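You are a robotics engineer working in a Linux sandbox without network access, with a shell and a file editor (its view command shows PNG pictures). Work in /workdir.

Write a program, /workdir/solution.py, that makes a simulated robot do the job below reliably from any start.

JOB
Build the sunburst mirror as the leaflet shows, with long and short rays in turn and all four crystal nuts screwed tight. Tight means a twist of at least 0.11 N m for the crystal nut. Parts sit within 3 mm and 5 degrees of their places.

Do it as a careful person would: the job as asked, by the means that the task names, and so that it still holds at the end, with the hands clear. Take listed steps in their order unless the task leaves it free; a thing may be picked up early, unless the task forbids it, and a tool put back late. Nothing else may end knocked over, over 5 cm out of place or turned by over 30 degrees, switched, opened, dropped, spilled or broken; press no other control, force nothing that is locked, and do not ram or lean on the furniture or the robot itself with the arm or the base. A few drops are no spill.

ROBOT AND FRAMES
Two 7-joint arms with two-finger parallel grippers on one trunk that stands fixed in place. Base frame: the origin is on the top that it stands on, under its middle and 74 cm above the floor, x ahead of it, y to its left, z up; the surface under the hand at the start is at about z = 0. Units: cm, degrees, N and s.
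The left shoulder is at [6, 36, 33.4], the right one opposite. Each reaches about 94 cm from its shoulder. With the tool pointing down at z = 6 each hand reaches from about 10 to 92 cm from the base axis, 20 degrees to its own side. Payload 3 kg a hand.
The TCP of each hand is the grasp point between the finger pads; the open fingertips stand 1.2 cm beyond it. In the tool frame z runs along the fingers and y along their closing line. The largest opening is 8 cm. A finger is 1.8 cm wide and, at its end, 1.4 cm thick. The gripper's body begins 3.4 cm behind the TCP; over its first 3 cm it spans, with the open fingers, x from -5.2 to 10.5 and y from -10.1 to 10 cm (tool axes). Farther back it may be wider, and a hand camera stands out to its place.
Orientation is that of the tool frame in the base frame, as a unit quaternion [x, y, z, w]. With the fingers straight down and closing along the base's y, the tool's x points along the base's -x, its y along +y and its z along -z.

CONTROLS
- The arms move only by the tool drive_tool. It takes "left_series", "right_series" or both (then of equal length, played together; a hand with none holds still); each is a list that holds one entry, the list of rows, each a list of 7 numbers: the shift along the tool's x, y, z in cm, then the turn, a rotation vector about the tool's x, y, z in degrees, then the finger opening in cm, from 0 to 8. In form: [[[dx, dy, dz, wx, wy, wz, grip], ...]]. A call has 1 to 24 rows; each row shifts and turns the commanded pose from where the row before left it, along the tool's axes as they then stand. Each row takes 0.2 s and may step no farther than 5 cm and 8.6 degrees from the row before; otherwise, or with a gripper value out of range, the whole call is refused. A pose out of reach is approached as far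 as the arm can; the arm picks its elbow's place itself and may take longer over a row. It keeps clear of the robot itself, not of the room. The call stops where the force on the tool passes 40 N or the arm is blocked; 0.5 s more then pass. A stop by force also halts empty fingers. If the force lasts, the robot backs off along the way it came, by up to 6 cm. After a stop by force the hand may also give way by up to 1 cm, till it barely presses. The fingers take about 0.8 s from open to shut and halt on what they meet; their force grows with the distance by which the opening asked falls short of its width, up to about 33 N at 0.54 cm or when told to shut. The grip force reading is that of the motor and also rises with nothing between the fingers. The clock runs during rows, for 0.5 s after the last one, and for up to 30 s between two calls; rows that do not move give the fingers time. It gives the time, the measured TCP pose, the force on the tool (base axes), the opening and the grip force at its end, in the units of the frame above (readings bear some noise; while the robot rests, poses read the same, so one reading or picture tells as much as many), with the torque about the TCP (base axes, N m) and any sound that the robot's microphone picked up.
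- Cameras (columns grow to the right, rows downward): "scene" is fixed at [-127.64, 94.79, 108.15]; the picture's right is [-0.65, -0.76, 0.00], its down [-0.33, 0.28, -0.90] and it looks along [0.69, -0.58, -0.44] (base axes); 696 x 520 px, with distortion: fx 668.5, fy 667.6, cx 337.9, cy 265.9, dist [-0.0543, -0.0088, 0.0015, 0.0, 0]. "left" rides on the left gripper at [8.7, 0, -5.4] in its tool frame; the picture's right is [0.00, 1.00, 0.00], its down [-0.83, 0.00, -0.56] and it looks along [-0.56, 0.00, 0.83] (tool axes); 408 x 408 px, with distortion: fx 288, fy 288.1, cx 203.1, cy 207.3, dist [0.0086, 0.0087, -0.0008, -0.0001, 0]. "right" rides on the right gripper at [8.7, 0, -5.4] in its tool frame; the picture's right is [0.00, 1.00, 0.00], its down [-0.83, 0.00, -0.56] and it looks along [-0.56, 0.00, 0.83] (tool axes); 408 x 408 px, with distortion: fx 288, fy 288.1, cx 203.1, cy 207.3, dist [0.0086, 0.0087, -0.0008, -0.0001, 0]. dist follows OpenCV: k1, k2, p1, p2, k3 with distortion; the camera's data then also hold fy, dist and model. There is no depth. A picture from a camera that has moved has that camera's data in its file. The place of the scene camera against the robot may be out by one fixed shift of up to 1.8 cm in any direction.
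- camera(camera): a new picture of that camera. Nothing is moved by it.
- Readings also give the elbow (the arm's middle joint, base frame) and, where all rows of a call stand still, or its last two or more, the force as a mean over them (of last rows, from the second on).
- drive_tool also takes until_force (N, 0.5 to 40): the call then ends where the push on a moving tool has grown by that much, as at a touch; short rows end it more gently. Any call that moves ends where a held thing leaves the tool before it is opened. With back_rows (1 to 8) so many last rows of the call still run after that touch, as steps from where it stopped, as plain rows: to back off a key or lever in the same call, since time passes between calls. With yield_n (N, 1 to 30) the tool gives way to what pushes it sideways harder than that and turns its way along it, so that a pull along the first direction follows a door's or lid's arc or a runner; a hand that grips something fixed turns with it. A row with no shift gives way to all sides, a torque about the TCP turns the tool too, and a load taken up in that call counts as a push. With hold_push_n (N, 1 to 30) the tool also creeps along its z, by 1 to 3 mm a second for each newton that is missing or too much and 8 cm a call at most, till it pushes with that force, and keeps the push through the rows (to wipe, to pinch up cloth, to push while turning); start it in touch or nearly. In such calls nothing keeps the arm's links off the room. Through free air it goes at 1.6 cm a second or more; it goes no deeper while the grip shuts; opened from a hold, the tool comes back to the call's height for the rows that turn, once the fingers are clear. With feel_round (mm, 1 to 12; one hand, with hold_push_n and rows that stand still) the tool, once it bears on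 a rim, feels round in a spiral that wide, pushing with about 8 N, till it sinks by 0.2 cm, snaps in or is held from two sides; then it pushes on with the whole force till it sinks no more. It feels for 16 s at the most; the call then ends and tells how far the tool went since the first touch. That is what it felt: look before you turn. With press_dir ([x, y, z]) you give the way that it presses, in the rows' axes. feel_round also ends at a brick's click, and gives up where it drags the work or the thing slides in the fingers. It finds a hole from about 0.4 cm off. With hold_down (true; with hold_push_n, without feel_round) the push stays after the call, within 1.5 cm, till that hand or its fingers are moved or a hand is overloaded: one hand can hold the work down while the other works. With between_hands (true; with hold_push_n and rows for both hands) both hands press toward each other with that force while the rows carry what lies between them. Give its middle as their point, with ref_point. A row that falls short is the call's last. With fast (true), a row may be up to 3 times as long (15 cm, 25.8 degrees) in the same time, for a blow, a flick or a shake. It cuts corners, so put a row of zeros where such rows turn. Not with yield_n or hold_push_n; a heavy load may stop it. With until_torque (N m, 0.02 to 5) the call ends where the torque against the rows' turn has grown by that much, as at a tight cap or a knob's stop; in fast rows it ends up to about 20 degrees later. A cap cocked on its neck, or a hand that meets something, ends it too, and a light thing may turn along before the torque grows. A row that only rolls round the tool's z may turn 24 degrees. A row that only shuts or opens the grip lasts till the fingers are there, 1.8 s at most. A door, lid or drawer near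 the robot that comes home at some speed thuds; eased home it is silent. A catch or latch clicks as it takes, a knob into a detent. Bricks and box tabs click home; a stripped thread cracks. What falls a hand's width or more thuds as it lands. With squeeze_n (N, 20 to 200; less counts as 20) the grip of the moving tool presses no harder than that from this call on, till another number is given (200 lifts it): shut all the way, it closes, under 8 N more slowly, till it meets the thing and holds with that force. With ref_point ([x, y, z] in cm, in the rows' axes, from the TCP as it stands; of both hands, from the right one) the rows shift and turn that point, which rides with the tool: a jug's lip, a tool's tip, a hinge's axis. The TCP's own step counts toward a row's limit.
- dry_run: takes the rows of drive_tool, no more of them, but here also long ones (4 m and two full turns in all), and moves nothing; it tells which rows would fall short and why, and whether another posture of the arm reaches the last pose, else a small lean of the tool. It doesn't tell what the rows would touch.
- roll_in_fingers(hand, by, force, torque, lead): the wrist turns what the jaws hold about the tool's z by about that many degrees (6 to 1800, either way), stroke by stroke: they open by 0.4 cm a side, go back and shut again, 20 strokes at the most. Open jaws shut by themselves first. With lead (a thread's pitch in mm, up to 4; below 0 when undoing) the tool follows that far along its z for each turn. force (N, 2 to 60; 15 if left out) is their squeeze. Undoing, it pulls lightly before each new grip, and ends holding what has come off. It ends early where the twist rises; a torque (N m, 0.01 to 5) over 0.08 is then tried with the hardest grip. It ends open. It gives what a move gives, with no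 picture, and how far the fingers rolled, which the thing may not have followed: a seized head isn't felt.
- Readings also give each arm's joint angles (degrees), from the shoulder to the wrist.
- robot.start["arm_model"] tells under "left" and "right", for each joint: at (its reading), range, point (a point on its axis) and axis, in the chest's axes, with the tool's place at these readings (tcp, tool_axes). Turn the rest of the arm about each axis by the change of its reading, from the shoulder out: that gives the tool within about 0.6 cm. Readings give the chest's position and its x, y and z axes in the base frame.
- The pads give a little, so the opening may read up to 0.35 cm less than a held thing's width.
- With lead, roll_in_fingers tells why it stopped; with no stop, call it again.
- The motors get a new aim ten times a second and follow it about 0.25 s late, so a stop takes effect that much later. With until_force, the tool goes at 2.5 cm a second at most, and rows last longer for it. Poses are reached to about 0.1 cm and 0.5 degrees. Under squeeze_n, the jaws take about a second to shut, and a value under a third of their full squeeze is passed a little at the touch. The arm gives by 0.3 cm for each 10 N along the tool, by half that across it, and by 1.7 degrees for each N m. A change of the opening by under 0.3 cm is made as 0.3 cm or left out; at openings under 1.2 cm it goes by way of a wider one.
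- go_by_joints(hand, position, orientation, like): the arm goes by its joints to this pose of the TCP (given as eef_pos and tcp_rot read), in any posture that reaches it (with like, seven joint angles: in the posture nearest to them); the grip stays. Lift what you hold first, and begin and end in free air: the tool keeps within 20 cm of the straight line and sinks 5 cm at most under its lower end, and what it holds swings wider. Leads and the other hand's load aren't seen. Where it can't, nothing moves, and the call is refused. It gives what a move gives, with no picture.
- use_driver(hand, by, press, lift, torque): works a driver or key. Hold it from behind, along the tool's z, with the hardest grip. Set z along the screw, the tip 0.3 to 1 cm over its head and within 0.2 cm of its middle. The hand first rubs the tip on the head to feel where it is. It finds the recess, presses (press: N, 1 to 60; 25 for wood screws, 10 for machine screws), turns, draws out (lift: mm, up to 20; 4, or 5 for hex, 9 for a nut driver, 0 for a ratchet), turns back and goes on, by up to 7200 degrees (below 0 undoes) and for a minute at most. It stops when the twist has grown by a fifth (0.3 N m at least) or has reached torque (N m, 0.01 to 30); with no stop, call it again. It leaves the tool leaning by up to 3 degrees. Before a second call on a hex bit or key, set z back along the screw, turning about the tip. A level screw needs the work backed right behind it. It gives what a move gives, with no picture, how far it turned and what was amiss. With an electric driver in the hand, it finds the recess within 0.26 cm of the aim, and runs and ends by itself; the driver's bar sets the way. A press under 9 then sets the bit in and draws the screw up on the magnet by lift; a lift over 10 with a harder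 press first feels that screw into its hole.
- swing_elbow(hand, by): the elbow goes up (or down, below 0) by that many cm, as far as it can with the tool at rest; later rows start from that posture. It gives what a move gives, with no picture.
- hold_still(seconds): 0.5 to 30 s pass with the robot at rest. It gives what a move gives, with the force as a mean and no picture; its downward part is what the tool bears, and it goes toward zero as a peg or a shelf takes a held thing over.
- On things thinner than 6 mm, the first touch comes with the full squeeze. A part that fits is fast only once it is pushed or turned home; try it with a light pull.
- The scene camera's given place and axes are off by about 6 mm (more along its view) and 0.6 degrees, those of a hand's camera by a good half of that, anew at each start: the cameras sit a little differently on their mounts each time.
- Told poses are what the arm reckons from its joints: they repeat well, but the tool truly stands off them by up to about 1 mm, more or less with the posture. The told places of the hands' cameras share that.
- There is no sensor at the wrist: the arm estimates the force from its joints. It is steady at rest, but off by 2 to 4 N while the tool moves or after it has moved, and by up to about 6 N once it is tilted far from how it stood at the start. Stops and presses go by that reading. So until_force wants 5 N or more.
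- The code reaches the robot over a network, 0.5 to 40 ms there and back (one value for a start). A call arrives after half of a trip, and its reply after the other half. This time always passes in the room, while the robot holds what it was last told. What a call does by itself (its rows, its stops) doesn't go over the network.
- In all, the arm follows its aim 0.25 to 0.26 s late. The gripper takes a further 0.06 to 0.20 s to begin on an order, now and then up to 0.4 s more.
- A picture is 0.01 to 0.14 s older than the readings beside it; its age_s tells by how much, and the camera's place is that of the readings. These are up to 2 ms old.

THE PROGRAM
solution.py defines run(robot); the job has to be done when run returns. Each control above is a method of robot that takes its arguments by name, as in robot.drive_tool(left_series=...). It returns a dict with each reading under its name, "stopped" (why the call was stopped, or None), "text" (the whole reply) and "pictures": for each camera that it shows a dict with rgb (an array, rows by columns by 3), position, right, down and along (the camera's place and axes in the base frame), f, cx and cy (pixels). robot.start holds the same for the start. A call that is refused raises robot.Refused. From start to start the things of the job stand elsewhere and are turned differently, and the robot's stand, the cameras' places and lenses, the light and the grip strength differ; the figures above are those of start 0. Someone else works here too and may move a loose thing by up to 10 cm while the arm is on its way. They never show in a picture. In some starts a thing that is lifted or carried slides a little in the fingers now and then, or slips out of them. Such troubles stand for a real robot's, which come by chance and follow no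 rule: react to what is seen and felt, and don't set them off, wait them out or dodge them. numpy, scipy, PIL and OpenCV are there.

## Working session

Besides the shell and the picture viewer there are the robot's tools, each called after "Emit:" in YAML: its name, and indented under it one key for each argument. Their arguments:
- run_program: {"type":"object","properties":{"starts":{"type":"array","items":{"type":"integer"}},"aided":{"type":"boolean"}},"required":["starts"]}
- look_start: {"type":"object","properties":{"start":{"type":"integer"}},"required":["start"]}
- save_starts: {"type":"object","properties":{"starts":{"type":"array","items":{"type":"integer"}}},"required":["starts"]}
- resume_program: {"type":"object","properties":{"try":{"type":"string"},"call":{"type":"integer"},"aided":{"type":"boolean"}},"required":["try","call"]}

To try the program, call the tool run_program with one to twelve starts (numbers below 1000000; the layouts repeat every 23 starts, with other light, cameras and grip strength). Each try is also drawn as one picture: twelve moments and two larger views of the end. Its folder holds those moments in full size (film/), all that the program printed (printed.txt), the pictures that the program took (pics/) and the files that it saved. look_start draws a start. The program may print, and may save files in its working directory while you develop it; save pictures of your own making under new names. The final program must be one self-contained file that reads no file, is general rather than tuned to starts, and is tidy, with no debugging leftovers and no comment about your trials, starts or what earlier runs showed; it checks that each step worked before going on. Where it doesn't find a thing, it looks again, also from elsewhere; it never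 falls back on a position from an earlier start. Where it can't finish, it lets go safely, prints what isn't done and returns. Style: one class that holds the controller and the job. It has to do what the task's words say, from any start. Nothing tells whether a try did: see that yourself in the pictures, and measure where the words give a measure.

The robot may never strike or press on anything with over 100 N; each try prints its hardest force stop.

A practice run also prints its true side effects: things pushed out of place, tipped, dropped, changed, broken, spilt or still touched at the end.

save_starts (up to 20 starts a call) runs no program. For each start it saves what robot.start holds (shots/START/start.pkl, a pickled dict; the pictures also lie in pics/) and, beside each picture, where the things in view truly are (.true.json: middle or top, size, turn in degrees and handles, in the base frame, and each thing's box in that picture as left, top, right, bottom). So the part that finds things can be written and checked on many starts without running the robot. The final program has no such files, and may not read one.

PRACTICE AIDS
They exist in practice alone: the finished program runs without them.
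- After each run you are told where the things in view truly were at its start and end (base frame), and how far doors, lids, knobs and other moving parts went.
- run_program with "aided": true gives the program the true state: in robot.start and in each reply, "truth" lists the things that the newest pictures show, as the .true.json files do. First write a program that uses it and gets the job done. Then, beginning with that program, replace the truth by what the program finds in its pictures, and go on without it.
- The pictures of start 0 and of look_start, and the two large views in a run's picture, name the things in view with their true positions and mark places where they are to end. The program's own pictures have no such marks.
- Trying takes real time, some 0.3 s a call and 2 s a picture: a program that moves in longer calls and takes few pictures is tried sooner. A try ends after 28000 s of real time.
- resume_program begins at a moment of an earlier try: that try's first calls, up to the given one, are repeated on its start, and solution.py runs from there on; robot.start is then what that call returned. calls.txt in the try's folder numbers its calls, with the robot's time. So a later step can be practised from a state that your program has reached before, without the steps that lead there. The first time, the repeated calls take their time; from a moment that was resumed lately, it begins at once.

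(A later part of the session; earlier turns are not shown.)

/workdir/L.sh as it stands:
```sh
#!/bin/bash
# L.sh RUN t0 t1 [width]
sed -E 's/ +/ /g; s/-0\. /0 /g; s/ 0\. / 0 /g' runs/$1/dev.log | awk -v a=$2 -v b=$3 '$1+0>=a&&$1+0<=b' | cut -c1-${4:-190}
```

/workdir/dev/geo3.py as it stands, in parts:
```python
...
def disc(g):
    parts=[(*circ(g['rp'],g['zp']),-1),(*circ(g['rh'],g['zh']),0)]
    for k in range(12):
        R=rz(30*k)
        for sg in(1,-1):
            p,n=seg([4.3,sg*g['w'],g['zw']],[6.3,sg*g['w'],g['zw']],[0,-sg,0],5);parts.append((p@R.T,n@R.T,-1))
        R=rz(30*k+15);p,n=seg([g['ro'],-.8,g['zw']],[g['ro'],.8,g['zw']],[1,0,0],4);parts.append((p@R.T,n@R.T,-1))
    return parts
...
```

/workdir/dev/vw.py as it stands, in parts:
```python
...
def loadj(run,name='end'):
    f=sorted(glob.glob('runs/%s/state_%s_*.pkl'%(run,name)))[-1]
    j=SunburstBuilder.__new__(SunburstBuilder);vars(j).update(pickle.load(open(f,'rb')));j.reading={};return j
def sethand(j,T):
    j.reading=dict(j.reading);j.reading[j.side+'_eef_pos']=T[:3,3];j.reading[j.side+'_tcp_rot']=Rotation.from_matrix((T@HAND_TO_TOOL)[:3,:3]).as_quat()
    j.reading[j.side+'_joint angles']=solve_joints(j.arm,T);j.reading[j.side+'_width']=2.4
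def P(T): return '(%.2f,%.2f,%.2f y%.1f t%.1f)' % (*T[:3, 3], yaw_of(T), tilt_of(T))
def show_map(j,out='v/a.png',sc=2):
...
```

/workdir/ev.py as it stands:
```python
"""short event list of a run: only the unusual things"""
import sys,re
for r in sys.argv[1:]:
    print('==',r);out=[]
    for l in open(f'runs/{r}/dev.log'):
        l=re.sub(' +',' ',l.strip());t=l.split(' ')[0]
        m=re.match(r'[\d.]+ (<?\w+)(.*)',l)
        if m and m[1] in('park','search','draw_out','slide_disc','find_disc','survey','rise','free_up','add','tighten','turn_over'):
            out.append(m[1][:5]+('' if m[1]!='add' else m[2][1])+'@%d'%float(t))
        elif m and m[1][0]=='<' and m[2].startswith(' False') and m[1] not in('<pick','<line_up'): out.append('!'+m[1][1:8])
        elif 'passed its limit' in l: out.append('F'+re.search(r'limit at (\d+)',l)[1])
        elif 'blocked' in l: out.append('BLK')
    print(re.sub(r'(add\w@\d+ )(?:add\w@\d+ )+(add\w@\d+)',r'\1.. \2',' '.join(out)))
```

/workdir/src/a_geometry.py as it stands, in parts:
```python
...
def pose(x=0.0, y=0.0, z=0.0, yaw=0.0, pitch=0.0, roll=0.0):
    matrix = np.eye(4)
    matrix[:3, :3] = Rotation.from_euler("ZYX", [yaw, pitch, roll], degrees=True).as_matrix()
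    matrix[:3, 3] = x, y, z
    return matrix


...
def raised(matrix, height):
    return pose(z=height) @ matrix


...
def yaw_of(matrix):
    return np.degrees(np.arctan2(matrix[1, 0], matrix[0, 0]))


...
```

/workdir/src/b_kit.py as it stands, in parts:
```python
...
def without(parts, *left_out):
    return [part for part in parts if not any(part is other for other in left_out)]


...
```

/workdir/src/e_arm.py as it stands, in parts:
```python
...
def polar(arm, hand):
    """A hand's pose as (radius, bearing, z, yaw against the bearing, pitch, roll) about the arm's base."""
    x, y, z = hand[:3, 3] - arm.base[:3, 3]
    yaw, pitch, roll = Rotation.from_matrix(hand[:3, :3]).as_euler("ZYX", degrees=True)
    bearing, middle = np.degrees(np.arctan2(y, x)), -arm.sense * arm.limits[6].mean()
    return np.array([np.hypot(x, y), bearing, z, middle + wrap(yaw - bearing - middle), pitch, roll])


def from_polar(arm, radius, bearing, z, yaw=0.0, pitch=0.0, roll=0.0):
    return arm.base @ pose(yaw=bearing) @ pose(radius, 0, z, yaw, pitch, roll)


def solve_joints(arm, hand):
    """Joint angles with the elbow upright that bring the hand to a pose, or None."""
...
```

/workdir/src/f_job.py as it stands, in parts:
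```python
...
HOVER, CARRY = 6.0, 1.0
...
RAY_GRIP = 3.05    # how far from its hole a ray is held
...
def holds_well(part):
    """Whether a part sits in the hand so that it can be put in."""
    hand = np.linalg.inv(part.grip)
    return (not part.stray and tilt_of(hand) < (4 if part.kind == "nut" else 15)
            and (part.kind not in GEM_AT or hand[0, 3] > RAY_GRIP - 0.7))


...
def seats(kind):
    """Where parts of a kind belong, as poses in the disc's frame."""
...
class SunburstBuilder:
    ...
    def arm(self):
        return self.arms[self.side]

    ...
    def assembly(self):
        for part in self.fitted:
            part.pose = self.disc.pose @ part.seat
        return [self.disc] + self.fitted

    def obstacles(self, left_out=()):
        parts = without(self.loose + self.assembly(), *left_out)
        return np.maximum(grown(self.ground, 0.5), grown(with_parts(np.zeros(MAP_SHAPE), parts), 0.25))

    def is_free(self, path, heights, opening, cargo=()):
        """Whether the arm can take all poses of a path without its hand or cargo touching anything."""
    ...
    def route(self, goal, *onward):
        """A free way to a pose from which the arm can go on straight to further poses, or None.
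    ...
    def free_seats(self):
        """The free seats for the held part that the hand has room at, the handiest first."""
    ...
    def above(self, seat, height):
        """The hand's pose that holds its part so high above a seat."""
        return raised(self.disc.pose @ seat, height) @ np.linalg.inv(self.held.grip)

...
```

```bash
cd /workdir && grep -h "changed by as much" runs/021_start{44,113,101}/dev.log | cut -c1-520 | head -12; python ev.py 021_start{25,35,39,43,49,40,44,101,104,107,110,113} | cut -c1-900
```

```text
 243.8   .155 drive 24 (29.09,12.47,3.55 y31.6 t0.1) w0.43 F [3.0, -2.9, 0.5] T -0.08 q [ 13   1 166  82] stopped in row 2 (left hand): the force on the tool changed by as much as was asked; the commanded pose now lies on the row's line, as far along as the tool got
 192.7   .115 drive 6 (6.02,-13.98,1.57 y-114.7 t0.3) w1.31 F [1.4, -0.8, 0.5] T 0.09 q [ 35  30 131   8] stopped in row 5 (left hand): the force on the tool changed by as much as was asked; the commanded pose now lies on the row's line, as far along as the tool got
 256.3   .157 drive 24 (29.47,11.76,3.53 y31.8 t0.1) w0.44 F [1.8, -2.8, -0.2] T 0.31 q [ 14  -5 164  60] stopped in row 3 (left hand): the force on the tool changed by as much as was asked; the commanded pose now lies on the row's line, as far along as the tool got
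 111.7   .69 drive 5 (47.70,1.49,1.47 y66.7 t0.4) w1.31 F [-0.2, -1.0, 2.6] T -0.03 q [ 35  -4 122 -28] stopped in row 5 (right hand): the force on the tool changed by as much as was asked; the commanded pose now lies on the row's line, as far along as the tool got
 253.8   .156 drive 24 (28.24,-8.72,3.38 y-1.0 t21.8) w0.44 F [1.0, 2.7, -0.2] T -0.06 q [ 16  -8 151  15] stopped in row 4 (right hand): the force on the tool changed by as much as was asked; the commanded pose now lies on the row's line, as far along as the tool got
 471.2       .295 drive 12 (38.14,-22.45,2.59 y13.4 t9.8) w0.00 F [-0.1, 0.0, -1.0] T -0.16 q [ 16   1 157   5] stopped in row 11 (right hand): the force on the tool changed by as much as was asked; the commanded pose now lies on the row's line, as far along as the tool got
 493.5   .310 drive 6 (32.86,3.78,1.76 y56.0 t11.2) w1.30 F [2.1, -0.4, 0.7] T 0.08 q [  42   36  120 -117] stopped in row 6 (right hand): the force on the tool changed by as much as was asked; the commanded pose now lies on the row's line, as far along as the tool got
== 021_start25
surve@10 rise@87 park@105 park@121 park@136 park@156 park@173 park@190 slide@200 find_@227 addl@246 .. addl@289 rise@289 addl@321 rise@321 addl@360 park@368 addl@379 addl@397 rise@397 park@422 addl@431 adds@456 rise@456 adds@495 .. adds@542 rise@542 adds@578 rise@578 park@596 adds@604 adds@625 rise@625 !sink !sink park@694 find_@704 adds@709 addm@740 rise@740 addb@777 addn@799 rise@799 !turn_nu addn@981 rise@981 !turn_nu addn@1157 rise@1157 !turn_nu addn@1346 rise@1346 park@1369 addn@1377 !turn_nu tight@1540 !tighten tight@1588 !turn_nu !tighten tight@1623 !tighten tight@1673 !tighten tight@1714 tight@1731 tight@1748 tight@1765 rise@1783
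== 021_start35
surve@9 rise@91 park@115 park@131 rise@141 park@158 rise@170 park@188 rise@203 park@220 slide@234 find_@267 addl@287 addl@316 rise@316 addl@350 rise@350 addl@390 rise@390 addl@427 rise@427 park@449 addl@456 addl@483 rise@483 free_@496 draw_@496 searc@513 addl@516 park@525 addl@535 adds@558 rise@558 adds@595 rise@595 adds@634 rise@634 adds@670 rise@670 adds@704 rise@704 adds@744 park@753 adds@763 addm@795 rise@795 addb@831 rise@831 addn@859 rise@859 !turn_nu addn@1046 rise@1046 !turn_nu addn@1225 rise@1225 !turn_nu addn@1414 rise@1414 !turn_nu tight@1596 !tighten tight@1644 !tighten tight@1687 !tighten tight@1733 !tighten tight@1774 tight@1791 tight@1809 tight@1826 rise@1843
== 021_start39
surve@7 park@104 park@119 park@135 park@153 park@171 free_@181 free_@181 !clear_a draw_@181 searc@197 park@210 rise@225 park@242 slide@258 find_@280 park@293 addl@319 .. addl@358 rise@358 addl@392 rise@392 addl@423 rise@423 park@442 addl@455 addl@476 rise@476 free_@492 draw_@492 searc@512 addl@515 park@525 addl@533 adds@559 rise@559 adds@593 adds@612 rise@612 adds@648 rise@648 park@678 find_@687 adds@690 rise@690 park@712 find_@722 adds@726 park@740 find_@749 adds@753 park@767 find_@776 adds@780 park@794 find_@803 adds@807 park@820 find_@829 adds@833 park@848 find_@857 adds@860 park@874 find_@883 adds@887 adds@908 rise@908 adds@962 rise@962 park@988 adds@998 .. addb@1054 rise@1054 addn@1092 !turn_nu addn@1245 rise@1245 !turn_nu addn@1416 rise@1416 !turn_nu addn@1579 rise@1579 park@1608 addn@1616 !turn_nu tight@1783 !tighten tight@1831 !tighten tight@1878 !tighten tight@1926 !tighten tigh
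== 021_start43
surve@7 rise@90 park@114 park@131 rise@141 park@166 rise@178 park@195 slide@211 find_@242 addl@260 addl@285 rise@285 addl@320 rise@320 addl@357 rise@357 addl@392 free_@392 park@407 addl@417 rise@417 free_@426 draw_@426 searc@443 addl@446 park@455 addl@485 rise@485 free_@499 draw_@499 BLK searc@520 addl@525 rise@525 free_@535 draw_@535 searc@553 addl@559 .. adds@646 rise@646 adds@678 rise@678 adds@716 rise@716 addm@761 rise@761 addb@797 searc@807 addb@810 !sink !measure park@836 find_@846 addb@850 addn@872 rise@872 !turn_nu addn@1043 rise@1043 !turn_nu addn@1227 rise@1227 !turn_nu addn@1413 rise@1413 !turn_nu tight@1595 !tighten tight@1641 !tighten tight@1681 !tighten tight@1724 !tighten tight@1764 tight@1784 tight@1802 tight@1820 rise@1839
== 021_start49
surve@18 searc@173 !search_ find_@190 rise@200 park@281 park@297 park@316 park@336 rise@347 park@365 park@384 rise@395 searc@401 park@417 slide@429 find_@460 addl@480 .. addl@548 rise@548 park@569 addl@578 addl@600 rise@600 park@620 addl@629 searc@629 park@662 addl@672 addl@692 rise@692 park@712 addl@722 .. adds@807 rise@807 adds@838 rise@838 adds@872 rise@872 addm@923 addb@946 rise@946 addn@985 !turn_nu addn@1146 !turn_nu addn@1300 rise@1300 !turn_nu addn@1468 !turn_nu tight@1635 !tighten tight@1687 !tighten tight@1730 !tighten tight@1780 !tighten tight@1827 !tighten tight@1858 tight@1878 tight@1898 tight@1916 !tighten tight@1946 tight@1968 tight@1986 tight@2004 rise@2021
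== 021_start40
surve@8 BLK park@104 rise@117 park@133 park@152 park@175 rise@189 park@206 rise@222 park@238 rise@253 park@272 BLK slide@300 find_@315 slide@319 find_@331 slide@335 find_@348 slide@351 find_@378 addl@396 addl@420 rise@420 addl@455 rise@455 addl@489 rise@489 park@507 addl@518 addl@540 park@548 addl@556 addl@572 rise@572 free_@586 draw_@586 searc@610 addl@614 park@630 addl@645 park@652 addl@660 park@667 addl@675 park@682 addl@690 park@697 addl@704 park@711 addl@719 park@726 addl@734 park@741 addl@749 park@756 addl@764 park@772 addl@780 park@788 addl@795 park@802 addl@810 park@817 addl@825 park@832 addl@839 park@846 addl@854 park@861 addl@869 park@876 addl@883 park@890 addl@898 park@905 addl@913 park@920 rise@928 !rise
== 021_start44
surve@7 BLK park@103 park@120 searc@132 !recogni searc@139 !recogni park@163 park@182 rise@197 park@214 slide@231 find_@246 rise@250
== 021_start101
surve@10 rise@87 park@104 park@121 park@138 rise@158 park@175 rise@185 park@201 park@220 slide@233 find_@256 rise@259 park@275 park@296 park@312 rise@321 park@337 rise@350 park@367 rise@379 park@398 rise@413 park@433 rise@447 free_@456 draw_@456 F40 searc@472 park@485 slide@495
== 021_start104
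surve@9 rise@90 park@113 rise@121 park@138 searc@142 park@157 park@175 rise@186 park@204 rise@219 park@240 slide@257 find_@288 addl@306 rise@306 addl@349 rise@349 searc@379 addl@390 !roll_ov park@406 !roll_ov park@422 addl@428 !roll_ov park@435 addl@441 searc@450 addl@454 searc@467 addl@471 searc@483 addl@487 searc@500 addl@504 searc@517 addl@521 rise@521 searc@539 addl@543 searc@556 addl@560 searc@572 addl@576 searc@589 addl@592 searc@605 addl@609 searc@621 addl@625 searc@638 addl@642 searc@655 addl@659 searc@672 addl@676 !roll_ov park@686 addl@693 !roll_ov park@700 addl@705 !roll_ov park@712 addl@718 !roll_ov park@725
== 021_start107
surve@8 rise@84 park@101 park@118 park@137 park@158 park@176 slide@192 find_@227 addl@245 searc@271 addl@283 park@304 searc@330 addl@342 park@357 searc@381 addl@384 park@394 addl@420 rise@420 searc@448 addl@460 free_@468 !free_up searc@468 addl@485 free_@493 !free_up searc@493 addl@512 free_@519 !free_up
== 021_start110
surve@7 park@94 park@115 park@133 rise@144 park@161 rise@176 free_@186 draw_@186 searc@202 park@215 slide@230 find_@263 addl@282 addl@306 rise@306 searc@319 !recogni addl@322 addl@352 rise@352 adds@385 rise@385 adds@421 rise@421 adds@456 rise@456 addm@497 rise@497 searc@527 addm@534 searc@551 addm@566 searc@570 !recogni addm@585 park@596 addm@608 .. addn@650 rise@650 searc@685 addn@701 park@716 addn@726 searc@742 addn@755 park@768 addn@778 !turn_nu addn@940 rise@940 searc@974 addn@988 free_@994 !free_up searc@994 addn@1004 free_@1009 !free_up searc@1009 !search_ find_@1024 rise@1030 addn@1098 free_@1102 !free_up searc@1102 addn@1114 free_@1118 !free_up searc@1118 addn@1133 searc@1140 !search_ find_@1151 rise@1159 !recogni addn@1224 free_@1228 !free_up
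== 021_start113
surve@8 BLK BLK park@110 park@128 rise@148 park@166 searc@170 park@183 park@203 rise@219 park@237 slide@245 find_@258
```

```bash
cd /workdir && for s in 25 35 39 43 49 40 101 104 107 110; do echo == $s; grep -A9 " slide_disc" runs/021_start$s/dev.log | grep -E "w0\.[2-5]" | sed -E 's/ +/ /g' | cut -c1-200; done
```

```text
== 25
 209.3 .138 drive 2 (27.68,-29.47,3.67 y-16.0 t32.3) w0.44 F [1.2, 0.7, 1.1] T 0.19 q [ 11 -26 164 -2] 
 218.3 .139 drive 24 (32.90,-11.22,3.63 y-15.9 t31.9) w0.44 F [0.6, -0.1, -2.7] T -0.04 q [ 20 -11 144 14] 
 224.5 .140 drive 18 (36.50,1.66,3.69 y-15.8 t31.7) w0.44 F [-0.4, -2.2, -1.9] T -0.07 q [ 30 -8 125 26] 
== 35
 243.5 .148 drive 2 (35.97,-40.11,3.66 y-16.3 t12.2) w0.44 F [-0.1, 1.4, 0.9] T -0.12 q [ 10 0 164 3] 
 252.5 .149 drive 24 (39.92,-21.49,3.75 y-16.7 t12.1) w0.44 F [-1.4, -1.5, -2.0] T -0.21 q [ 16 12 154 26] 
 260.7 .150 drive 24 (44.07,-2.97,3.88 y-16.7 t12.2) w0.44 F [-0.1, -1.3, -4.8] T -0.17 q [ 28 13 130 47] 
== 39
 266.9 .169 drive 2 (33.90,14.50,3.62 y-12.5 t0.2) w0.42 F [3.0, 1.3, 1.4] T 0.09 q [ 14 -4 162 17] 
 274.9 .170 drive 24 (27.95,-3.27,3.42 y-12.5 t0.3) w0.42 F [0.9, 4.2, -0.8] T 0.17 q [ 22 -6 145 41] 
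 277.5 .171 drive 5 (27.11,-5.96,3.53 y-12.4 t0.3) w0.42 F [1.9, 2.7, -1.3] T 0.02 q [ 24 -6 141 44] 
== 43
 221.3 .132 drive 2 (34.19,27.87,3.66 y-18.6 t11.8) w0.43 F [0.0, -1.9, 1.3] T 0.18 q [ 10 11 165 5] 
 229.5 .133 drive 24 (38.88,46.33,3.56 y-18.7 t11.8) w0.43 F [-0.7, -5.8, 1.5] T -0.06 q [ 14 -4 157 -18] 
 237.7 .134 drive 24 (43.54,64.79,3.61 y-18.6 t11.8) w0.43 F [-2.3, -4.7, 0.9] T 0.17 q [ 25 -7 136 -41] 
== 49
 439.3 .269 drive 2 (32.38,-45.19,3.64 y8.7 t11.7) w0.43 F [-0.6, -0.9, 0.2] T 0.03 q [ 11 31 166 5] 
 448.3 .270 drive 24 (34.95,-63.90,3.61 y8.6 t11.9) w0.44 F [-0.7, 0.7, -1.5] T -0.02 q [ 20 21 147 -18] 
 456.5 .271 drive 24 (37.55,-82.64,3.65 y8.7 t12.3) w0.44 F [-0.8, 2.9, 0.1] T -0.03 q [ 36 19 116 -36] 
== 40
 311.6 .185 drive 2 (29.71,13.62,3.58 y11.9 t0.4) w0.42 F [0.8, 0.6, -0.5] T -0.07 q [ 13 1 166 70] 
 312.9 .186 drive 24 (29.79,12.76,3.43 y12.1 t0.2) w0.42 F [0.0, -2.5, -0.3] T -0.12 q [ 13 2 165 70] stopped in row 3 (left hand): the force on the tool changed by as much as was asked; the commanded
 327.9 .197 drive 2 (29.78,12.85,3.69 y11.9 t0.4) w0.42 F [0.2, -0.4, -0.6] T -0.09 q [ 13 7 165 73] 
 329.1 .198 drive 24 (29.93,12.06,3.54 y11.8 t0.4) w0.42 F [-0.4, -3.3, -0.4] T -0.08 q [ 14 7 164 74] stopped in row 2 (left hand): the force on the tool changed by as much as was asked; the commande
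 344.3 .209 drive 2 (29.96,12.08,3.66 y11.5 t0.1) w0.42 F [1.3, 0.2, 1.3] T -0.06 q [ 14 6 163 77] 
 345.8 .210 drive 24 (30.20,10.72,3.50 y11.4 t0.2) w0.42 F [1.9, -3.1, -0.2] T -0.03 q [ 15 7 162 77] stopped in row 3 (left hand): the force on the tool changed by as much as was asked; the commanded
 360.8 .221 drive 2 (30.27,10.75,3.64 y11.0 t0.2) w0.42 F [-0.6, 0.5, 0.2] T -0.07 q [ 15 11 161 79] 
 369.8 .222 drive 24 (33.67,-7.89,3.55 y11.4 t0.3) w0.42 F [0.0, 0.3, -0.8] T -0.07 q [ 30 17 131 85] 
 375.0 .223 drive 15 (35.77,-18.77,3.60 y11.4 t0.2) w0.42 F [-0.8, 1.1, -1.1] T -0.12 q [ 41 17 108 86] 
== 101
 243.8 .154 drive 2 (29.86,-30.05,3.56 y-1.0 t21.8) w0.43 F [0.5, -0.4, -0.7] T 0.0 q [ 9 -25 167 -4] 
 251.9 .155 drive 24 (28.43,-11.08,3.38 y-1.0 t21.8) w0.44 F [1.1, -2.5, -0.5] T -0.16 q [ 15 -7 154 14] 
 253.8 .156 drive 24 (28.24,-8.72,3.38 y-1.0 t21.8) w0.44 F [1.0, 2.7, -0.2] T -0.06 q [ 16 -8 151 15] stopped in row 4 (right hand): the force on the tool changed by as much as was asked; the command
== 104
 265.3 .160 drive 2 (35.93,-40.02,3.61 y-16.6 t12.2) w0.45 F [-1.4, 0.3, 2.2] T -0.3 q [ 10 -4 164 0] 
 273.5 .161 drive 24 (39.90,-21.49,3.42 y-16.6 t12.2) w0.45 F [-2.1, -3.6, 2.1] T -0.16 q [ 16 7 153 24] 
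 282.4 .162 drive 24 (43.89,-2.81,3.54 y-16.4 t12.0) w0.42 F [-0.3, -1.8, 0.2] T -0.23 q [ 28 9 130 44] 
== 107
 203.8 .128 drive 2 (25.98,-27.88,3.61 y3.6 t31.9) w0.43 F [1.4, 0.3, -0.5] T 0.11 q [ 9 7 166 4] 
 212.8 .129 drive 24 (24.53,-8.73,3.62 y3.8 t32.0) w0.43 F [1.6, -2.9, -4.0] T 0.01 q [ 18 22 151 21] 
== 110
 239.0 .148 drive 2 (34.88,-30.41,3.70 y-3.2 t11.9) w0.43 F [0.3, 1.0, 0.0] T 0.15 q [ 10 10 166 10] 
 247.3 .149 drive 24 (34.40,-11.32,3.65 y-3.2 t11.9) w0.43 F [-1.5, -3.7, -0.6] T 0.0 q [ 17 19 153 34] 
 256.2 .150 drive 24 (34.03,7.64,3.82 y-3.2 t12.0) w0.43 F [-0.6, -2.6, -1.7] T -0.09 q [ 30 18 128 54] 
```

```bash
cd /workdir && ./L.sh 021_start40 570 668 170 | grep -v " fit " ; cat dev/vw.py; cat dev/sim.py | head -70
```

```text
 570.1 .357 drive 12 (27.86,-8.55,2.03 y146.2 t0.1) w1.30 F [1.0, 0.4, 1.4] T -0.04 q [ 31 20 134 -127] stopped in row 12 (left hand): the force on the tool changed by as
 570.1 look v79
 570.1 <sink True cpu0
 571.3 .359 drive 2 (27.86,-8.55,2.03 y146.2 t0.2) w2.42 F [1.0, 0.5, 1.0] T -0.05 q [ 31 20 134 -127] 
 572.5 .360 drive 3 (27.83,-8.55,7.02 y146.2 t0.2) w2.42 F [-1.1, -1.1, 0.2] T -0.05 q [ 23 27 136 -132] 
 572.5 check_seated long ray(30.23,-10.21,2.12 y146.1 t0.3)
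 572.5 look v80
 572.5 add long ray
 572.5 pick long ray(18.33,33.89,0.00 y98.4 t0.0)
 572.5 turn_to (18.33,33.89,0.00 y98.4 t0.0)
 572.5 rise
 578.1 .362 drive 24 (26.04,-4.77,30.56 y-78.1 t18.2) w2.42 F [1.7, 0.0, -1.1] T -0.08 q [ -4 26 125 -12] 
 579.4 .363 drive 4 (25.86,-4.38,33.03 y-64.0 t20.0) w2.42 F [0.0, 1.6, -2.4] T -0.01 q [ -5 25 121 -2] 
 581.0 .364 drive 2 (25.86,-4.39,33.02 y-64.0 t20.0) w7.98 F [0.0, 1.7, -2.4] T -0.01 q [ -5 25 121 -2] 
 583.3 .365 go_by (41.54,29.84,31.03 y-9.8 t27.0) w7.98 F [0.8, -1.6, -0.5] T -0.17 q [-14 -1 135 0] 
 584.3 .366 hold_ (41.54,29.83,31.03 y-9.9 t27.0) w7.98 F [0.7, -1.6, -0.4] T -0.18 q [-14 -1 135 0] 
 584.3 look v81
 586.7 .368 drive 2 (41.49,29.91,30.99 y-9.9 t27.0) w2.44 F [0.6, -2.0, -0.6] T -0.18 q [-14 -2 135 0] 
 586.7 free_up long ray(18.33,33.89,0.00 y98.4 t0.0)
 586.7 draw_out long ray(18.33,33.89,0.00 y98.4 t0.0) (18.74,33.21,2.26 y-15.9 t50.0) (5.69,-21.25,0.00 y0.0 t0.0)
 593.2 .369 drive 2 (41.49,29.90,30.99 y-9.9 t27.0) w0.00 F [0.7, -1.9, -0.7] T -0.16 q [-14 -1 135 0] 
 595.6 .370 drive 9 (23.16,31.95,6.13 y-15.6 t49.8) w0.00 F [-0.2, 1.3, -0.6] T 0.03 q [ 10 1 161 0] 
 595.6 recognise long ray(18.33,33.89,0.00 y98.4 t0.0)
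 595.6 look v82
 595.6 <recognise True cpu0
 597.1 .372 drive 4 (18.82,33.26,3.55 y-16.0 t50.2) w0.00 F [-0.4, 0.6, 0.2] T 0.13 q [ 14 1 167 0] 
 598.9 .373 drive 7 (18.80,33.23,2.67 y-16.1 t50.0) w0.00 F [-0.2, 0.1, 1.3] T 0.04 q [ 16 1 166 1] stopped in row 6 (left hand): the force on the tool changed by as much
 599.8 .374 drive 2 (18.86,33.19,2.68 y-16.1 t50.1) w0.00 F [0.4, 0.0, 15.4] T 0.03 q [ 16 1 166 1] 
 609.3 .375 drive 23 (24.63,12.18,2.64 y-15.5 t50.4) w0.00 F [-0.4, 5.6, 20.6] T 0.04 q [ 28 17 140 14] 
 610.4 .376 drive 3 (24.51,12.09,8.14 y-16.1 t50.0) w0.00 F [0.2, -0.9, -0.2] T -0.12 q [ 18 19 143 14] 
 610.4 search (24.21,12.87,0.00 y98.4 t0.0)
 610.4 search_around (24.21,12.87,0.00 y98.4 t0.0)
 612.6 .377 drive 8 (27.33,8.99,22.00 y-51.6 t25.2) w0.00 F [0.3, -0.9, 0.7] T -0.16 q [-12 24 146 -4] 
 614.3 .378 drive 2 (27.34,8.98,21.99 y-51.6 t25.2) w7.96 F [0.3, -0.9, 0.8] T -0.15 q [-12 24 146 -4] 
 614.3 look v83
 614.3 <pick False cpu6
 614.3 add long ray
 614.3 pick long ray(23.98,13.67,0.00 y97.3 t0.0)
 614.3 turn_to (23.98,13.67,0.00 y97.3 t0.0)
 616.5 .380 drive 2 (27.34,8.98,21.99 y-51.6 t25.2) w2.39 F [0.2, -0.9, 0.7] T -0.18 q [-12 24 146 -4] 
 622.0 .381 drive 24 (27.44,9.43,11.63 y157.3 t1.3) w2.39 F [1.2, 1.2, 0.8] T -0.12 q [ -6 -3 166 -153] 
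 625.1 .382 drive 13 (23.94,13.90,7.56 y97.2 t12.0) w2.39 F [1.1, 0.6, -1.3] T -0.06 q [ -2 -4 169 -196] 
 625.1 recognise long ray(23.98,13.67,0.00 y97.3 t0.0)
 625.1 look v84
 625.1 <recognise True cpu0
 625.1 close_on long ray(23.97,13.71,0.00 y97.2 t0.0) (23.78,15.20,1.66 y97.2 t12.0)
 626.2 .384 drive 2 (23.82,14.77,3.84 y97.2 t12.0) w2.39 F [0.1, 0.1, 0.3] T -0.06 q [ 8 -6 168 -191] 
 628.1 .385 drive 7 (23.84,15.27,1.66 y97.2 t12.0) w2.39 F [-0.8, 0.1, -0.2] T -0.07 q [ 14 -9 167 -187] 
 629.5 .386 drive 2 (23.84,15.27,1.66 y97.2 t12.0) w1.30 F [-0.7, 0.0, 0.1] T -0.06 q [ 14 -9 167 -187] 
 630.4 .387 drive 2 (23.79,15.06,2.62 y97.2 t12.0) w1.30 F [0.5, 0.8, -1.3] T -0.09 q [ 11 -7 168 -189] 
 630.4 put_in
 630.4 park
 636.8 .388 drive 24 (29.44,11.34,2.64 y-127.3 t11.8) w1.30 F [0.4, -0.8, 0.7] T -0.03 q [ 16 15 158 -141] 
 640.7 .389 drive 17 (30.52,12.30,2.69 y-18.7 t12.2) w1.30 F [1.0, -0.9, -1.6] T -0.07 q [ 24 -13 142 -112] 
 640.7 look v85
 640.7 measure_held v85
 641.8 .391 drive 2 (30.43,12.49,2.67 y-19.1 t11.9) w1.30 F [1.6, -1.3, -1.5] T -0.13 q [ 24 -12 143 -112] 
 643.5 .392 drive 6 (30.34,12.42,1.67 y-19.7 t11.6) w1.30 F [1.4, -0.6, 0.9] T -0.03 q [ 26 -14 144 -104] 
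 644.6 .393 drive 2 (30.34,12.42,1.67 y-19.7 t11.6) w2.42 F [1.1, -0.4, -0.1] T -0.04 q [ 26 -14 144 -104] 
 645.9 .394 drive 4 (30.30,12.41,6.66 y-19.7 t11.6) w2.42 F [-0.8, -0.9, -0.1] T -0.05 q [ 16 0 146 -103] 
 645.9 add long ray
 645.9 pick long ray(28.99,12.90,0.00 y-19.0 t0.0)
 645.9 turn_to (28.99,12.90,0.00 y-19.0 t0.0)
 647.4 .395 drive 3 (31.92,11.80,7.45 y-19.1 t0.5) w2.42 F [-0.9, 0.1, -0.1] T -0.13 q [ 26 29 132 -127] 
 647.4 recognise long ray(28.99,12.90,0.00 y-19.0 t0.0)
 647.4 look v86
 647.4 <recognise True cpu0
 647.4 close_on long ray(28.85,12.92,0.00 y-19.6 t0.0) (31.73,11.89,1.50 y-19.6 t0.0)
 648.5 .397 drive 2 (31.67,11.97,3.72 y-19.6 t0.4) w2.42 F [-0.6, 0.5, 0.8] T 0.02 q [ 30 26 133 -122] 
 650.4 .398 drive 7 (31.71,11.87,1.48 y-19.6 t0.2) w2.42 F [0.0, 1.0, 0.8] T 0.09 q [ 33 22 132 -118] 
 651.5 .399 drive 2 (31.71,11.87,1.47 y-19.6 t0.2) w1.30 F [-0.1, 1.0, 1.0] T 0.11 q [ 33 22 132 -118] 
 652.5 .400 drive 2 (31.69,11.85,2.45 y-19.6 t0.2) w1.30 F [0.7, 0.9, 0.5] T -0.08 q [ 32 23 132 -119] 
 652.5 put_in
 652.5 park
 655.1 .401 drive 3 (32.00,11.01,2.48 y-19.0 t0.3) w1.30 F [-1.0, 2.2, 0.0] T -0.15 q [ 33 24 131 -119] 
 655.1 look v87
 655.1 measure_held v87
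 656.2 .403 drive 2 (31.90,10.99,2.47 y-19.0 t0.3) w1.30 F [-1.7, 1.9, 0.5] T -0.08 q [ 33 24 130 -119] 
 657.9 .404 drive 6 (31.89,11.00,1.48 y-19.0 t0.3) w1.30 F [-1.2, 1.2, 0.3] T -0.12 q [ 34 23 130 -117] 
 659.0 .405 drive 2 (31.87,10.98,1.40 y-19.1 t0.3) w2.42 F [-0.2, 1.6, 0.5] T -0.13 q [ 34 23 130 -117] 
 660.3 .406 drive 4 (31.89,11.01,6.46 y-19.0 t0.3) w2.42 F [-1.8, 1.1, 0.2] T -0.09 q [ 28 31 132 -122] 
 660.3 add long ray
 660.3 pick long ray(29.02,12.00,0.00 y-19.0 t0.0)
 660.3 turn_to (29.02,12.00,0.00 y-19.0 t0.0)
 661.2 .407 swing (31.89,11.01,6.44 y-19.1 t0.3) w2.42 F [-1.7, 1.1, 0.2] T -0.08 q [ 28 31 132 -122] | left hand out of reach, approached as far as the arm can: row 1 st
 662.2 .408 drive 2 (31.87,11.02,7.46 y-18.6 t0.3) w2.42 F [-1.4, 0.7, 0.9] T -0.12 q [ 27 33 132 -122] 
 662.2 recognise long ray(29.02,12.00,0.00 y-19.0 t0.0)
 662.2 look v88
 662.2 <recognise True cpu0
 662.2 close_on long ray(28.99,11.98,0.00 y-19.1 t0.0) (31.87,10.99,1.50 y-19.1 t0.0)
 663.4 .410 drive 2 (31.87,10.92,3.70 y-19.1 t0.3) w2.42 F [0.3, 1.2, -1.8] T -0.07 q [ 32 27 131 -119] 
 665.3 .411 drive 7 (31.85,11.02,1.49 y-19.1 t0.2) w2.42 F [2.0, 0.1, -1.4] T 0.0 q [ 34 24 131 -116] 
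 666.6 .412 drive 2 (31.85,11.02,1.49 y-19.1 t0.2) w1.30 F [2.0, 0.2, -1.2] T 0.04 q [ 34 24 131 -116] 
 667.5 .413 drive 2 (31.90,11.01,2.48 y-19.1 t0.2) w1.30 F [1.4, 0.3, -1.3] T -0.09 q [ 33 25 131 -117] 
 667.5 put_in
 667.5 park
exec(open('dev/off.py').read())
def loadv(run):
    import glob
    d=glob.glob('runs/'+run+'*')[0] if not os.path.isdir('runs/'+run) else 'runs/'+run
    return pickle.load(open(d+'/views.pkl','rb'))
import os
def mk(d):
    v=make_view(d['pic'],d['hand'],d['opening']);set_mount(v,d['mount']);classify(v,d['tone'] if d['tone'] is not None else table_tone([v]));v.rgb=np.asarray(d['pic']['rgb']);v.d=d
    return v
if __name__=='__main__':
    V=loadv(sys.argv[1]);ims=[];raw='raw' in sys.argv;sc=2
    idx=[int(a) for a in sys.argv[2:] if a.lstrip('-').isdigit()]
    for i in idx:
        v=mk(V[i]);im=draw(v,[] if raw else [(k,P) for k,P,q,w in V[i]['fits']],sc,not raw)
        cv2.putText(im,'v%d'%i,(8,24),0,.8,(255,0,0),2);ims.append(im)
    n=len(ims);mont(ims,'v/a.png',2 if n<=4 else 3 if n<=9 else 4,1 if n<=2 else .75 if n<=4 else .6 if n<=9 else .45)
def loadj(run,name='end'):
    f=sorted(glob.glob('runs/%s/state_%s_*.pkl'%(run,name)))[-1]
    j=SunburstBuilder.__new__(SunburstBuilder);vars(j).update(pickle.load(open(f,'rb')));j.reading={};return j
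def sethand(j,T):
    j.reading=dict(j.reading);j.reading[j.side+'_eef_pos']=T[:3,3];j.reading[j.side+'_tcp_rot']=Rotation.from_matrix((T@HAND_TO_TOOL)[:3,:3]).as_quat()
    j.reading[j.side+'_joint angles']=solve_joints(j.arm,T);j.reading[j.side+'_width']=2.4
def P(T): return '(%.2f,%.2f,%.2f y%.1f t%.1f)' % (*T[:3, 3], yaw_of(T), tilt_of(T))
def show_map(j,out='v/a.png',sc=2):
    H=with_parts(j.ground,j.loose+j.assembly())
    im=cv2.applyColorMap(np.uint8(np.clip(np.sqrt(H)*45,0,255)),cv2.COLORMAP_TURBO)[...,::-1].copy();im[H==0]=255;im[H>=TALL]=60
    im[(H>0)&(j.ground==0)]=(200,0,200)
    if j.spot is not None:
        r,c=map_cells(j.spot[:3,3]);cv2.circle(im,(int(c),int(r)),int(WORK_ROOM/CELL),(0,160,0),1)
    r,c=map_cells(j.arm.base[:3,3]);cv2.circle(im,(int(c),int(r)),4,(255,0,0),-1)
    im=im[60:420,max(0,c-300):c+300][::-1,::-1].copy()
    if out: mont([im],out,1,sc)
    return im
"""kinematic test of the planner on the surveyed maps, with random moves of parts"""
exec(open('dev/off.py').read())
import traceback,collections
class Fake:
    def __init__(s,st): s.start=st;s.Refused=KeyError
    def dry_run(s,**k): return dict(text='every row is in reach')
class Sim(SunburstBuilder):
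    def sethand(j,T):
        j.reading=dict(j.reading,stopped=None);j.reading[j.side+'_eef_pos']=T[:3,3];j.reading[j.side+'_tcp_rot']=Rotation.from_matrix((T@HAND_TO_TOOL)[:3,:3]).as_quat()
        q=solve_joints(j.arm,T)
        if q is not None: j.reading[j.side+'_joint angles']=q
        else: j.ev['noik']+=1
    def call(j,c,**k):
        if c=='drive_tool':
            T=j.hand@HAND_TO_TOOL
            for r in k[j.side+'_series'][0]: T=T@nudge(r[:6])
            j.sethand(T@HAND_TO_TOOL);j.reading[j.side+'_width']=max(j.opening,j.w if j.opening==0 else 0)
            if j.held: j.top=max(j.top,j.hand[2,3])
    def look(j): return None
    def track(j,v,p): return True
    def track_disc(j,v): return True
    def measure_held(j,v): return True
    def is_seated(j,*a): return True
    def turn_nut(j,*a): return True
    def take_stock(j,*a): pass
    def jump(j,g): j.sethand(g);return True
    def find_disc(j): assert j.look_down_on(j.disc.pose,22) is None
    def relocate(j,p): j.ev['reloc']+=1
    def draw_out(j,r,t,s):
        ok=super().draw_out(r,t,s);j.ev['drag%d/%.1f'%(polar(j.arm,t)[4],t[2,3])]+=ok;return ok
    def pick(j,p):
        if j.rng.uniform()<j.pm and not hasattr(p,'moved'):
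            p.moved=1;H=j.obstacles([p])
            for _ in range(50):
                T=pose(*carry(pose(yaw=j.rng.uniform(0,360)),[j.rng.uniform(4,10),0,0]))@p.pose
                if not grown(H,.5)[map_cells(carry(T,underside(p.kind)))].any(): p.pose=T;j.ev['moved']+=1;break
        j.w=HELD_WIDTH[p.kind];j.last=p;return super().pick(p)
    def park(j,*a): j.ev['park']+=1;return super().park(*a)
    def clear_away(j,*a): j.ev['clear']+=1;return super().clear_away(*a)
    def slide_disc(j): j.w=.45;j.ev['slide']+=1;super().slide_disc();j.disc.pose=pose(*j.spot[:2,3],0,yaw_of(j.disc.pose))
    def follow(j,path):
        if j.held:
            z=max(p[2,3] for p in path)
            j.ev['high']+=z>12;j.zs+=[carry(p,j.cargo())[:,2].min() for p in path]
        return super().follow(path)
def make(s,seed=0,pm=0):
    H,parts,hand=pickle.load(open(f'v/map{s}.pkl','rb'));st=pickle.load(open(f'shots/{s}/start.pkl','rb'))
    j=Sim(Fake(st));j.side=hand;j.ev=collections.Counter();j.rng=np.random.default_rng(seed*100+s);j.pm=pm;j.w=0;j.zs=[];j.top=0
    P=map_points();H=H.copy();H[(np.hypot(P[...,0]+2,P[...,1])<10.6)&(P[...,0]>-7)]=0
    if hand=='left': H[(P[...,0]>-1)&(P[...,0]<30)&(P[...,1]<-6)&(P[...,1]>-45)&(np.hypot(P[...,0]-6,P[...,1]+36)>9)&((P[...,0]>5)|(P[...,1]>-27))]=0
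    j.ground=with_robot(H,[a.base for a in j.arms.values()])
    parts=[new_part(p.kind,p.pose) for p in parts];j.disc=[p for p in parts if p.kind=='disc'][0];j.loose=[p for p in parts if p.kind!='disc']
    j.sethand(from_polar(j.arm,36,0,31,0,27));return j
if __name__=='__main__':
  seed,pm=int(sys.argv[1]),float(sys.argv[2])
  for s in map(int,sys.argv[3:]):
    j=make(s,seed,pm);t=time.time();msg='ok'
    try:
        j.place_disc()
        for _ in range(80):
            if j.lacking(): j.add(j.lacking()[0])
        j.tighten_nuts()
    except RuntimeError as e: msg=str(e)+' '+str(polar(j.arm,j.last.pose)[:4].round())+str(j.last.pose[:2,3].round())
    print(s,j.side[0],len(j.fitted),'spot',polar(j.arm,j.disc.pose)[:2].round(),dict(j.ev),'z>2: %.2f of %d'%(np.mean(np.array(j.zs)>2),len(j.zs)),'%.0fs'%(time.time()-t),msg,flush=True)
```

```bash
cd /workdir && export OMP_NUM_THREADS=1 OPENBLAS_NUM_THREADS=1 && cat > /tmp/t.py <<'E'
__name__='x';exec(open('dev/vw.py').read())
j=loadj('021_start40');print(P(j.disc.pose),polar(j.arm,j.disc.pose),[ (p.kind,round(yaw_of(p.seat))) for p in j.fitted])
ray=[p for p in j.loose if p.kind=='long ray'][0];print(P(ray.pose))
H=j.obstacles(j.assembly()+[ray])
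for seat in seats('long ray'):
    T=j.disc.pose@seat@pose(RAY_GRIP,0,1.5)
    sethand(j,from_polar(j.arm,36,0,31,0,27))
    print(round(yaw_of(seat)),polar(j.arm,T).round(),solve_joints(j.arm,T) is not None,j.is_free([T,raised(T,4)],H,2.4))
print(j.arm.limits)
show_map(j)
E
python /tmp/t.py
```

```text
(34.78,-13.13,-0.00 y86.3 t0.0) [  56.94  -59.65   -0.   -214.01    0.     -0.  ] [('long ray', 180), ('long ray', -120), ('long ray', -60), ('long ray', 120), ('long ray', 60)]
(29.07,11.98,0.00 y-19.0 t0.0)
0 [  50.  -54.    2. -219.    0.   -0.] True True
60 [  50.  -64.    2. -150.    0.    0.] True True
120 [ 57. -68.   2. -86.   0.   0.] True True
180 [ 64. -64.   2. -30.  -0.   0.] True True
-120 [ 65. -56.   2.  23.  -0.  -0.] True True
-60 [ 58. -51.   2.  78.  -0.  -0.] True True
[[-164.  164.]
 [ -99.   99.]
 [-164.  164.]
 [   6.  174.]
 [-164.  164.]
 [ -33.  179.]
 [-209.  119.]]
```

View /workdir/v/a.png

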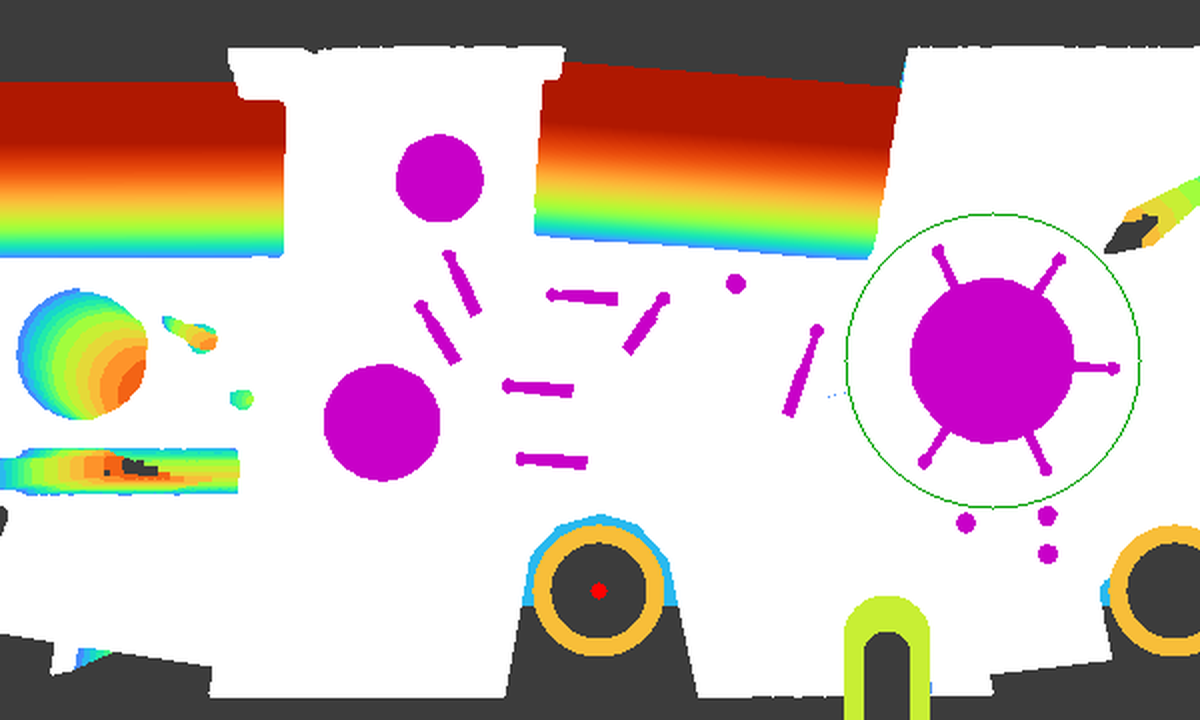

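```bash
cd /workdir && export OMP_NUM_THREADS=1 OPENBLAS_NUM_THREADS=1 && cat > /tmp/t.py <<'E'
__name__='x';exec(open('dev/vw.py').read())
j=loadj('021_start40');print([P(m) for m in j.missed])
ray=[p for p in j.loose if p.kind=='long ray'][0]
j.loose=without(j.loose,ray);j.held=ray;ray.grip=np.linalg.inv(pose(RAY_GRIP,0,1.5));sethand(j,raised(ray.pose@pose(RAY_GRIP,0,1.5),1));j.reading['left_width']=1.3
j.reaches=lambda path:print([polar(j.arm,p)[:4].round().tolist() for p in path[::8]]) and False
print(holds_well(ray),j.free_seats())
for seat in j.free_seats():
  for o in (2.5,0):
    print(j.route(j.above(seat@pose(x=o),1.8),j.above(seat,0),j.above(seat,HOVER)))
E
python /tmp/t.py; grep -n "fall short\|short" runs/*/dev.log | grep -v "short ray" | cut -c1-400 | tail -5
```

```text
['(19.90,-1.59,7.50 y-97.7 t0.0)', '(60.51,55.85,2.89 y20.0 t0.0)', '(23.16,31.95,6.12 y-15.9 t50.0)']
True [array([[1.  , 0.  , 0.  , 5.3 ],
       [0.  , 1.  , 0.  , 0.  ],
       [0.  , 0.  , 1.  , 0.59],
       [0.  , 0.  , 0.  , 1.  ]])]
[[36.0, -44.0, 3.0, 22.0], [38.0, -45.0, 3.0, -4.0], [39.0, -46.0, 3.0, -30.0], [40.0, -47.0, 3.0, -56.0], [41.0, -48.0, 3.0, -82.0], [43.0, -49.0, 3.0, -108.0], [44.0, -49.0, 3.0, -134.0], [45.0, -50.0, 3.0, -160.0], [47.0, -51.0, 3.0, -186.0], [48.0, -52.0, 4.0, -212.0], [50.0, -54.0, 2.0, -219.0]]
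[[36.0, -44.0, 3.0, 22.0], [38.0, -45.0, 3.0, -4.0], [39.0, -46.0, 3.0, -30.0], [40.0, -47.0, 3.0, -56.0], [41.0, -48.0, 3.0, -82.0], [43.0, -49.0, 3.0, -108.0], [44.0, -49.0, 3.0, -134.0], [45.0, -50.0, 3.0, -160.0], [47.0, -51.0, 3.0, -186.0], [48.0, -52.0, 4.0, -212.0], [50.0, -54.0, 2.0, -219.0]]
[[36.0, -44.0, 3.0, 22.0], [37.0, -45.0, 3.0, -5.0], [38.0, -46.0, 3.0, -31.0], [39.0, -47.0, 3.0, -57.0], [40.0, -48.0, 3.0, -83.0], [40.0, -49.0, 3.0, -110.0], [41.0, -50.0, 3.0, -136.0], [42.0, -50.0, 3.0, -162.0], [43.0, -51.0, 3.0, -188.0], [44.0, -52.0, 3.0, -215.0], [48.0, -52.0, 4.0, -221.0], [50.0, -54.0, 6.0, -219.0]]
None
[[36.0, -44.0, 3.0, 22.0], [38.0, -45.0, 3.0, -4.0], [39.0, -46.0, 3.0, -30.0], [41.0, -47.0, 3.0, -55.0], [42.0, -48.0, 3.0, -81.0], [44.0, -50.0, 3.0, -107.0], [45.0, -51.0, 3.0, -133.0], [47.0, -52.0, 3.0, -158.0], [48.0, -53.0, 4.0, -184.0], [50.0, -54.0, 4.0, -210.0], [50.0, -54.0, 4.0, -219.0]]
[[36.0, -44.0, 3.0, 22.0], [38.0, -45.0, 3.0, -4.0], [39.0, -46.0, 3.0, -30.0], [41.0, -47.0, 3.0, -55.0], [42.0, -48.0, 3.0, -81.0], [44.0, -50.0, 3.0, -107.0], [45.0, -51.0, 3.0, -133.0], [47.0, -52.0, 3.0, -158.0], [48.0, -53.0, 4.0, -184.0], [50.0, -54.0, 4.0, -210.0], [50.0, -54.0, 4.0, -219.0]]
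[[37.0, -44.0, 2.0, 25.0], [44.0, -44.0, 3.0, 22.0], [44.0, -45.0, 3.0, -5.0], [44.0, -46.0, 3.0, -31.0], [44.0, -47.0, 3.0, -58.0], [44.0, -49.0, 3.0, -84.0], [44.0, -50.0, 3.0, -110.0], [44.0, -51.0, 3.0, -137.0], [44.0, -52.0, 3.0, -163.0], [44.0, -53.0, 3.0, -190.0], [44.0, -54.0, 4.0, -216.0], [50.0, -54.0, 5.0, -219.0], [50.0, -54.0, 6.0, -219.0]]
None
runs/017_start44/dev.log:1487:1092.1 CHECKPOINT short 637
runs/017_start46/dev.log:1075: 833.7 CHECKPOINT short 526
runs/017_start51/dev.log:864: 618.7 CHECKPOINT short 410
runs/017_start55/dev.log:1008: 738.8 CHECKPOINT short 495
runs/017_start59/dev.log:934: 653.1 CHECKPOINT short 444
```

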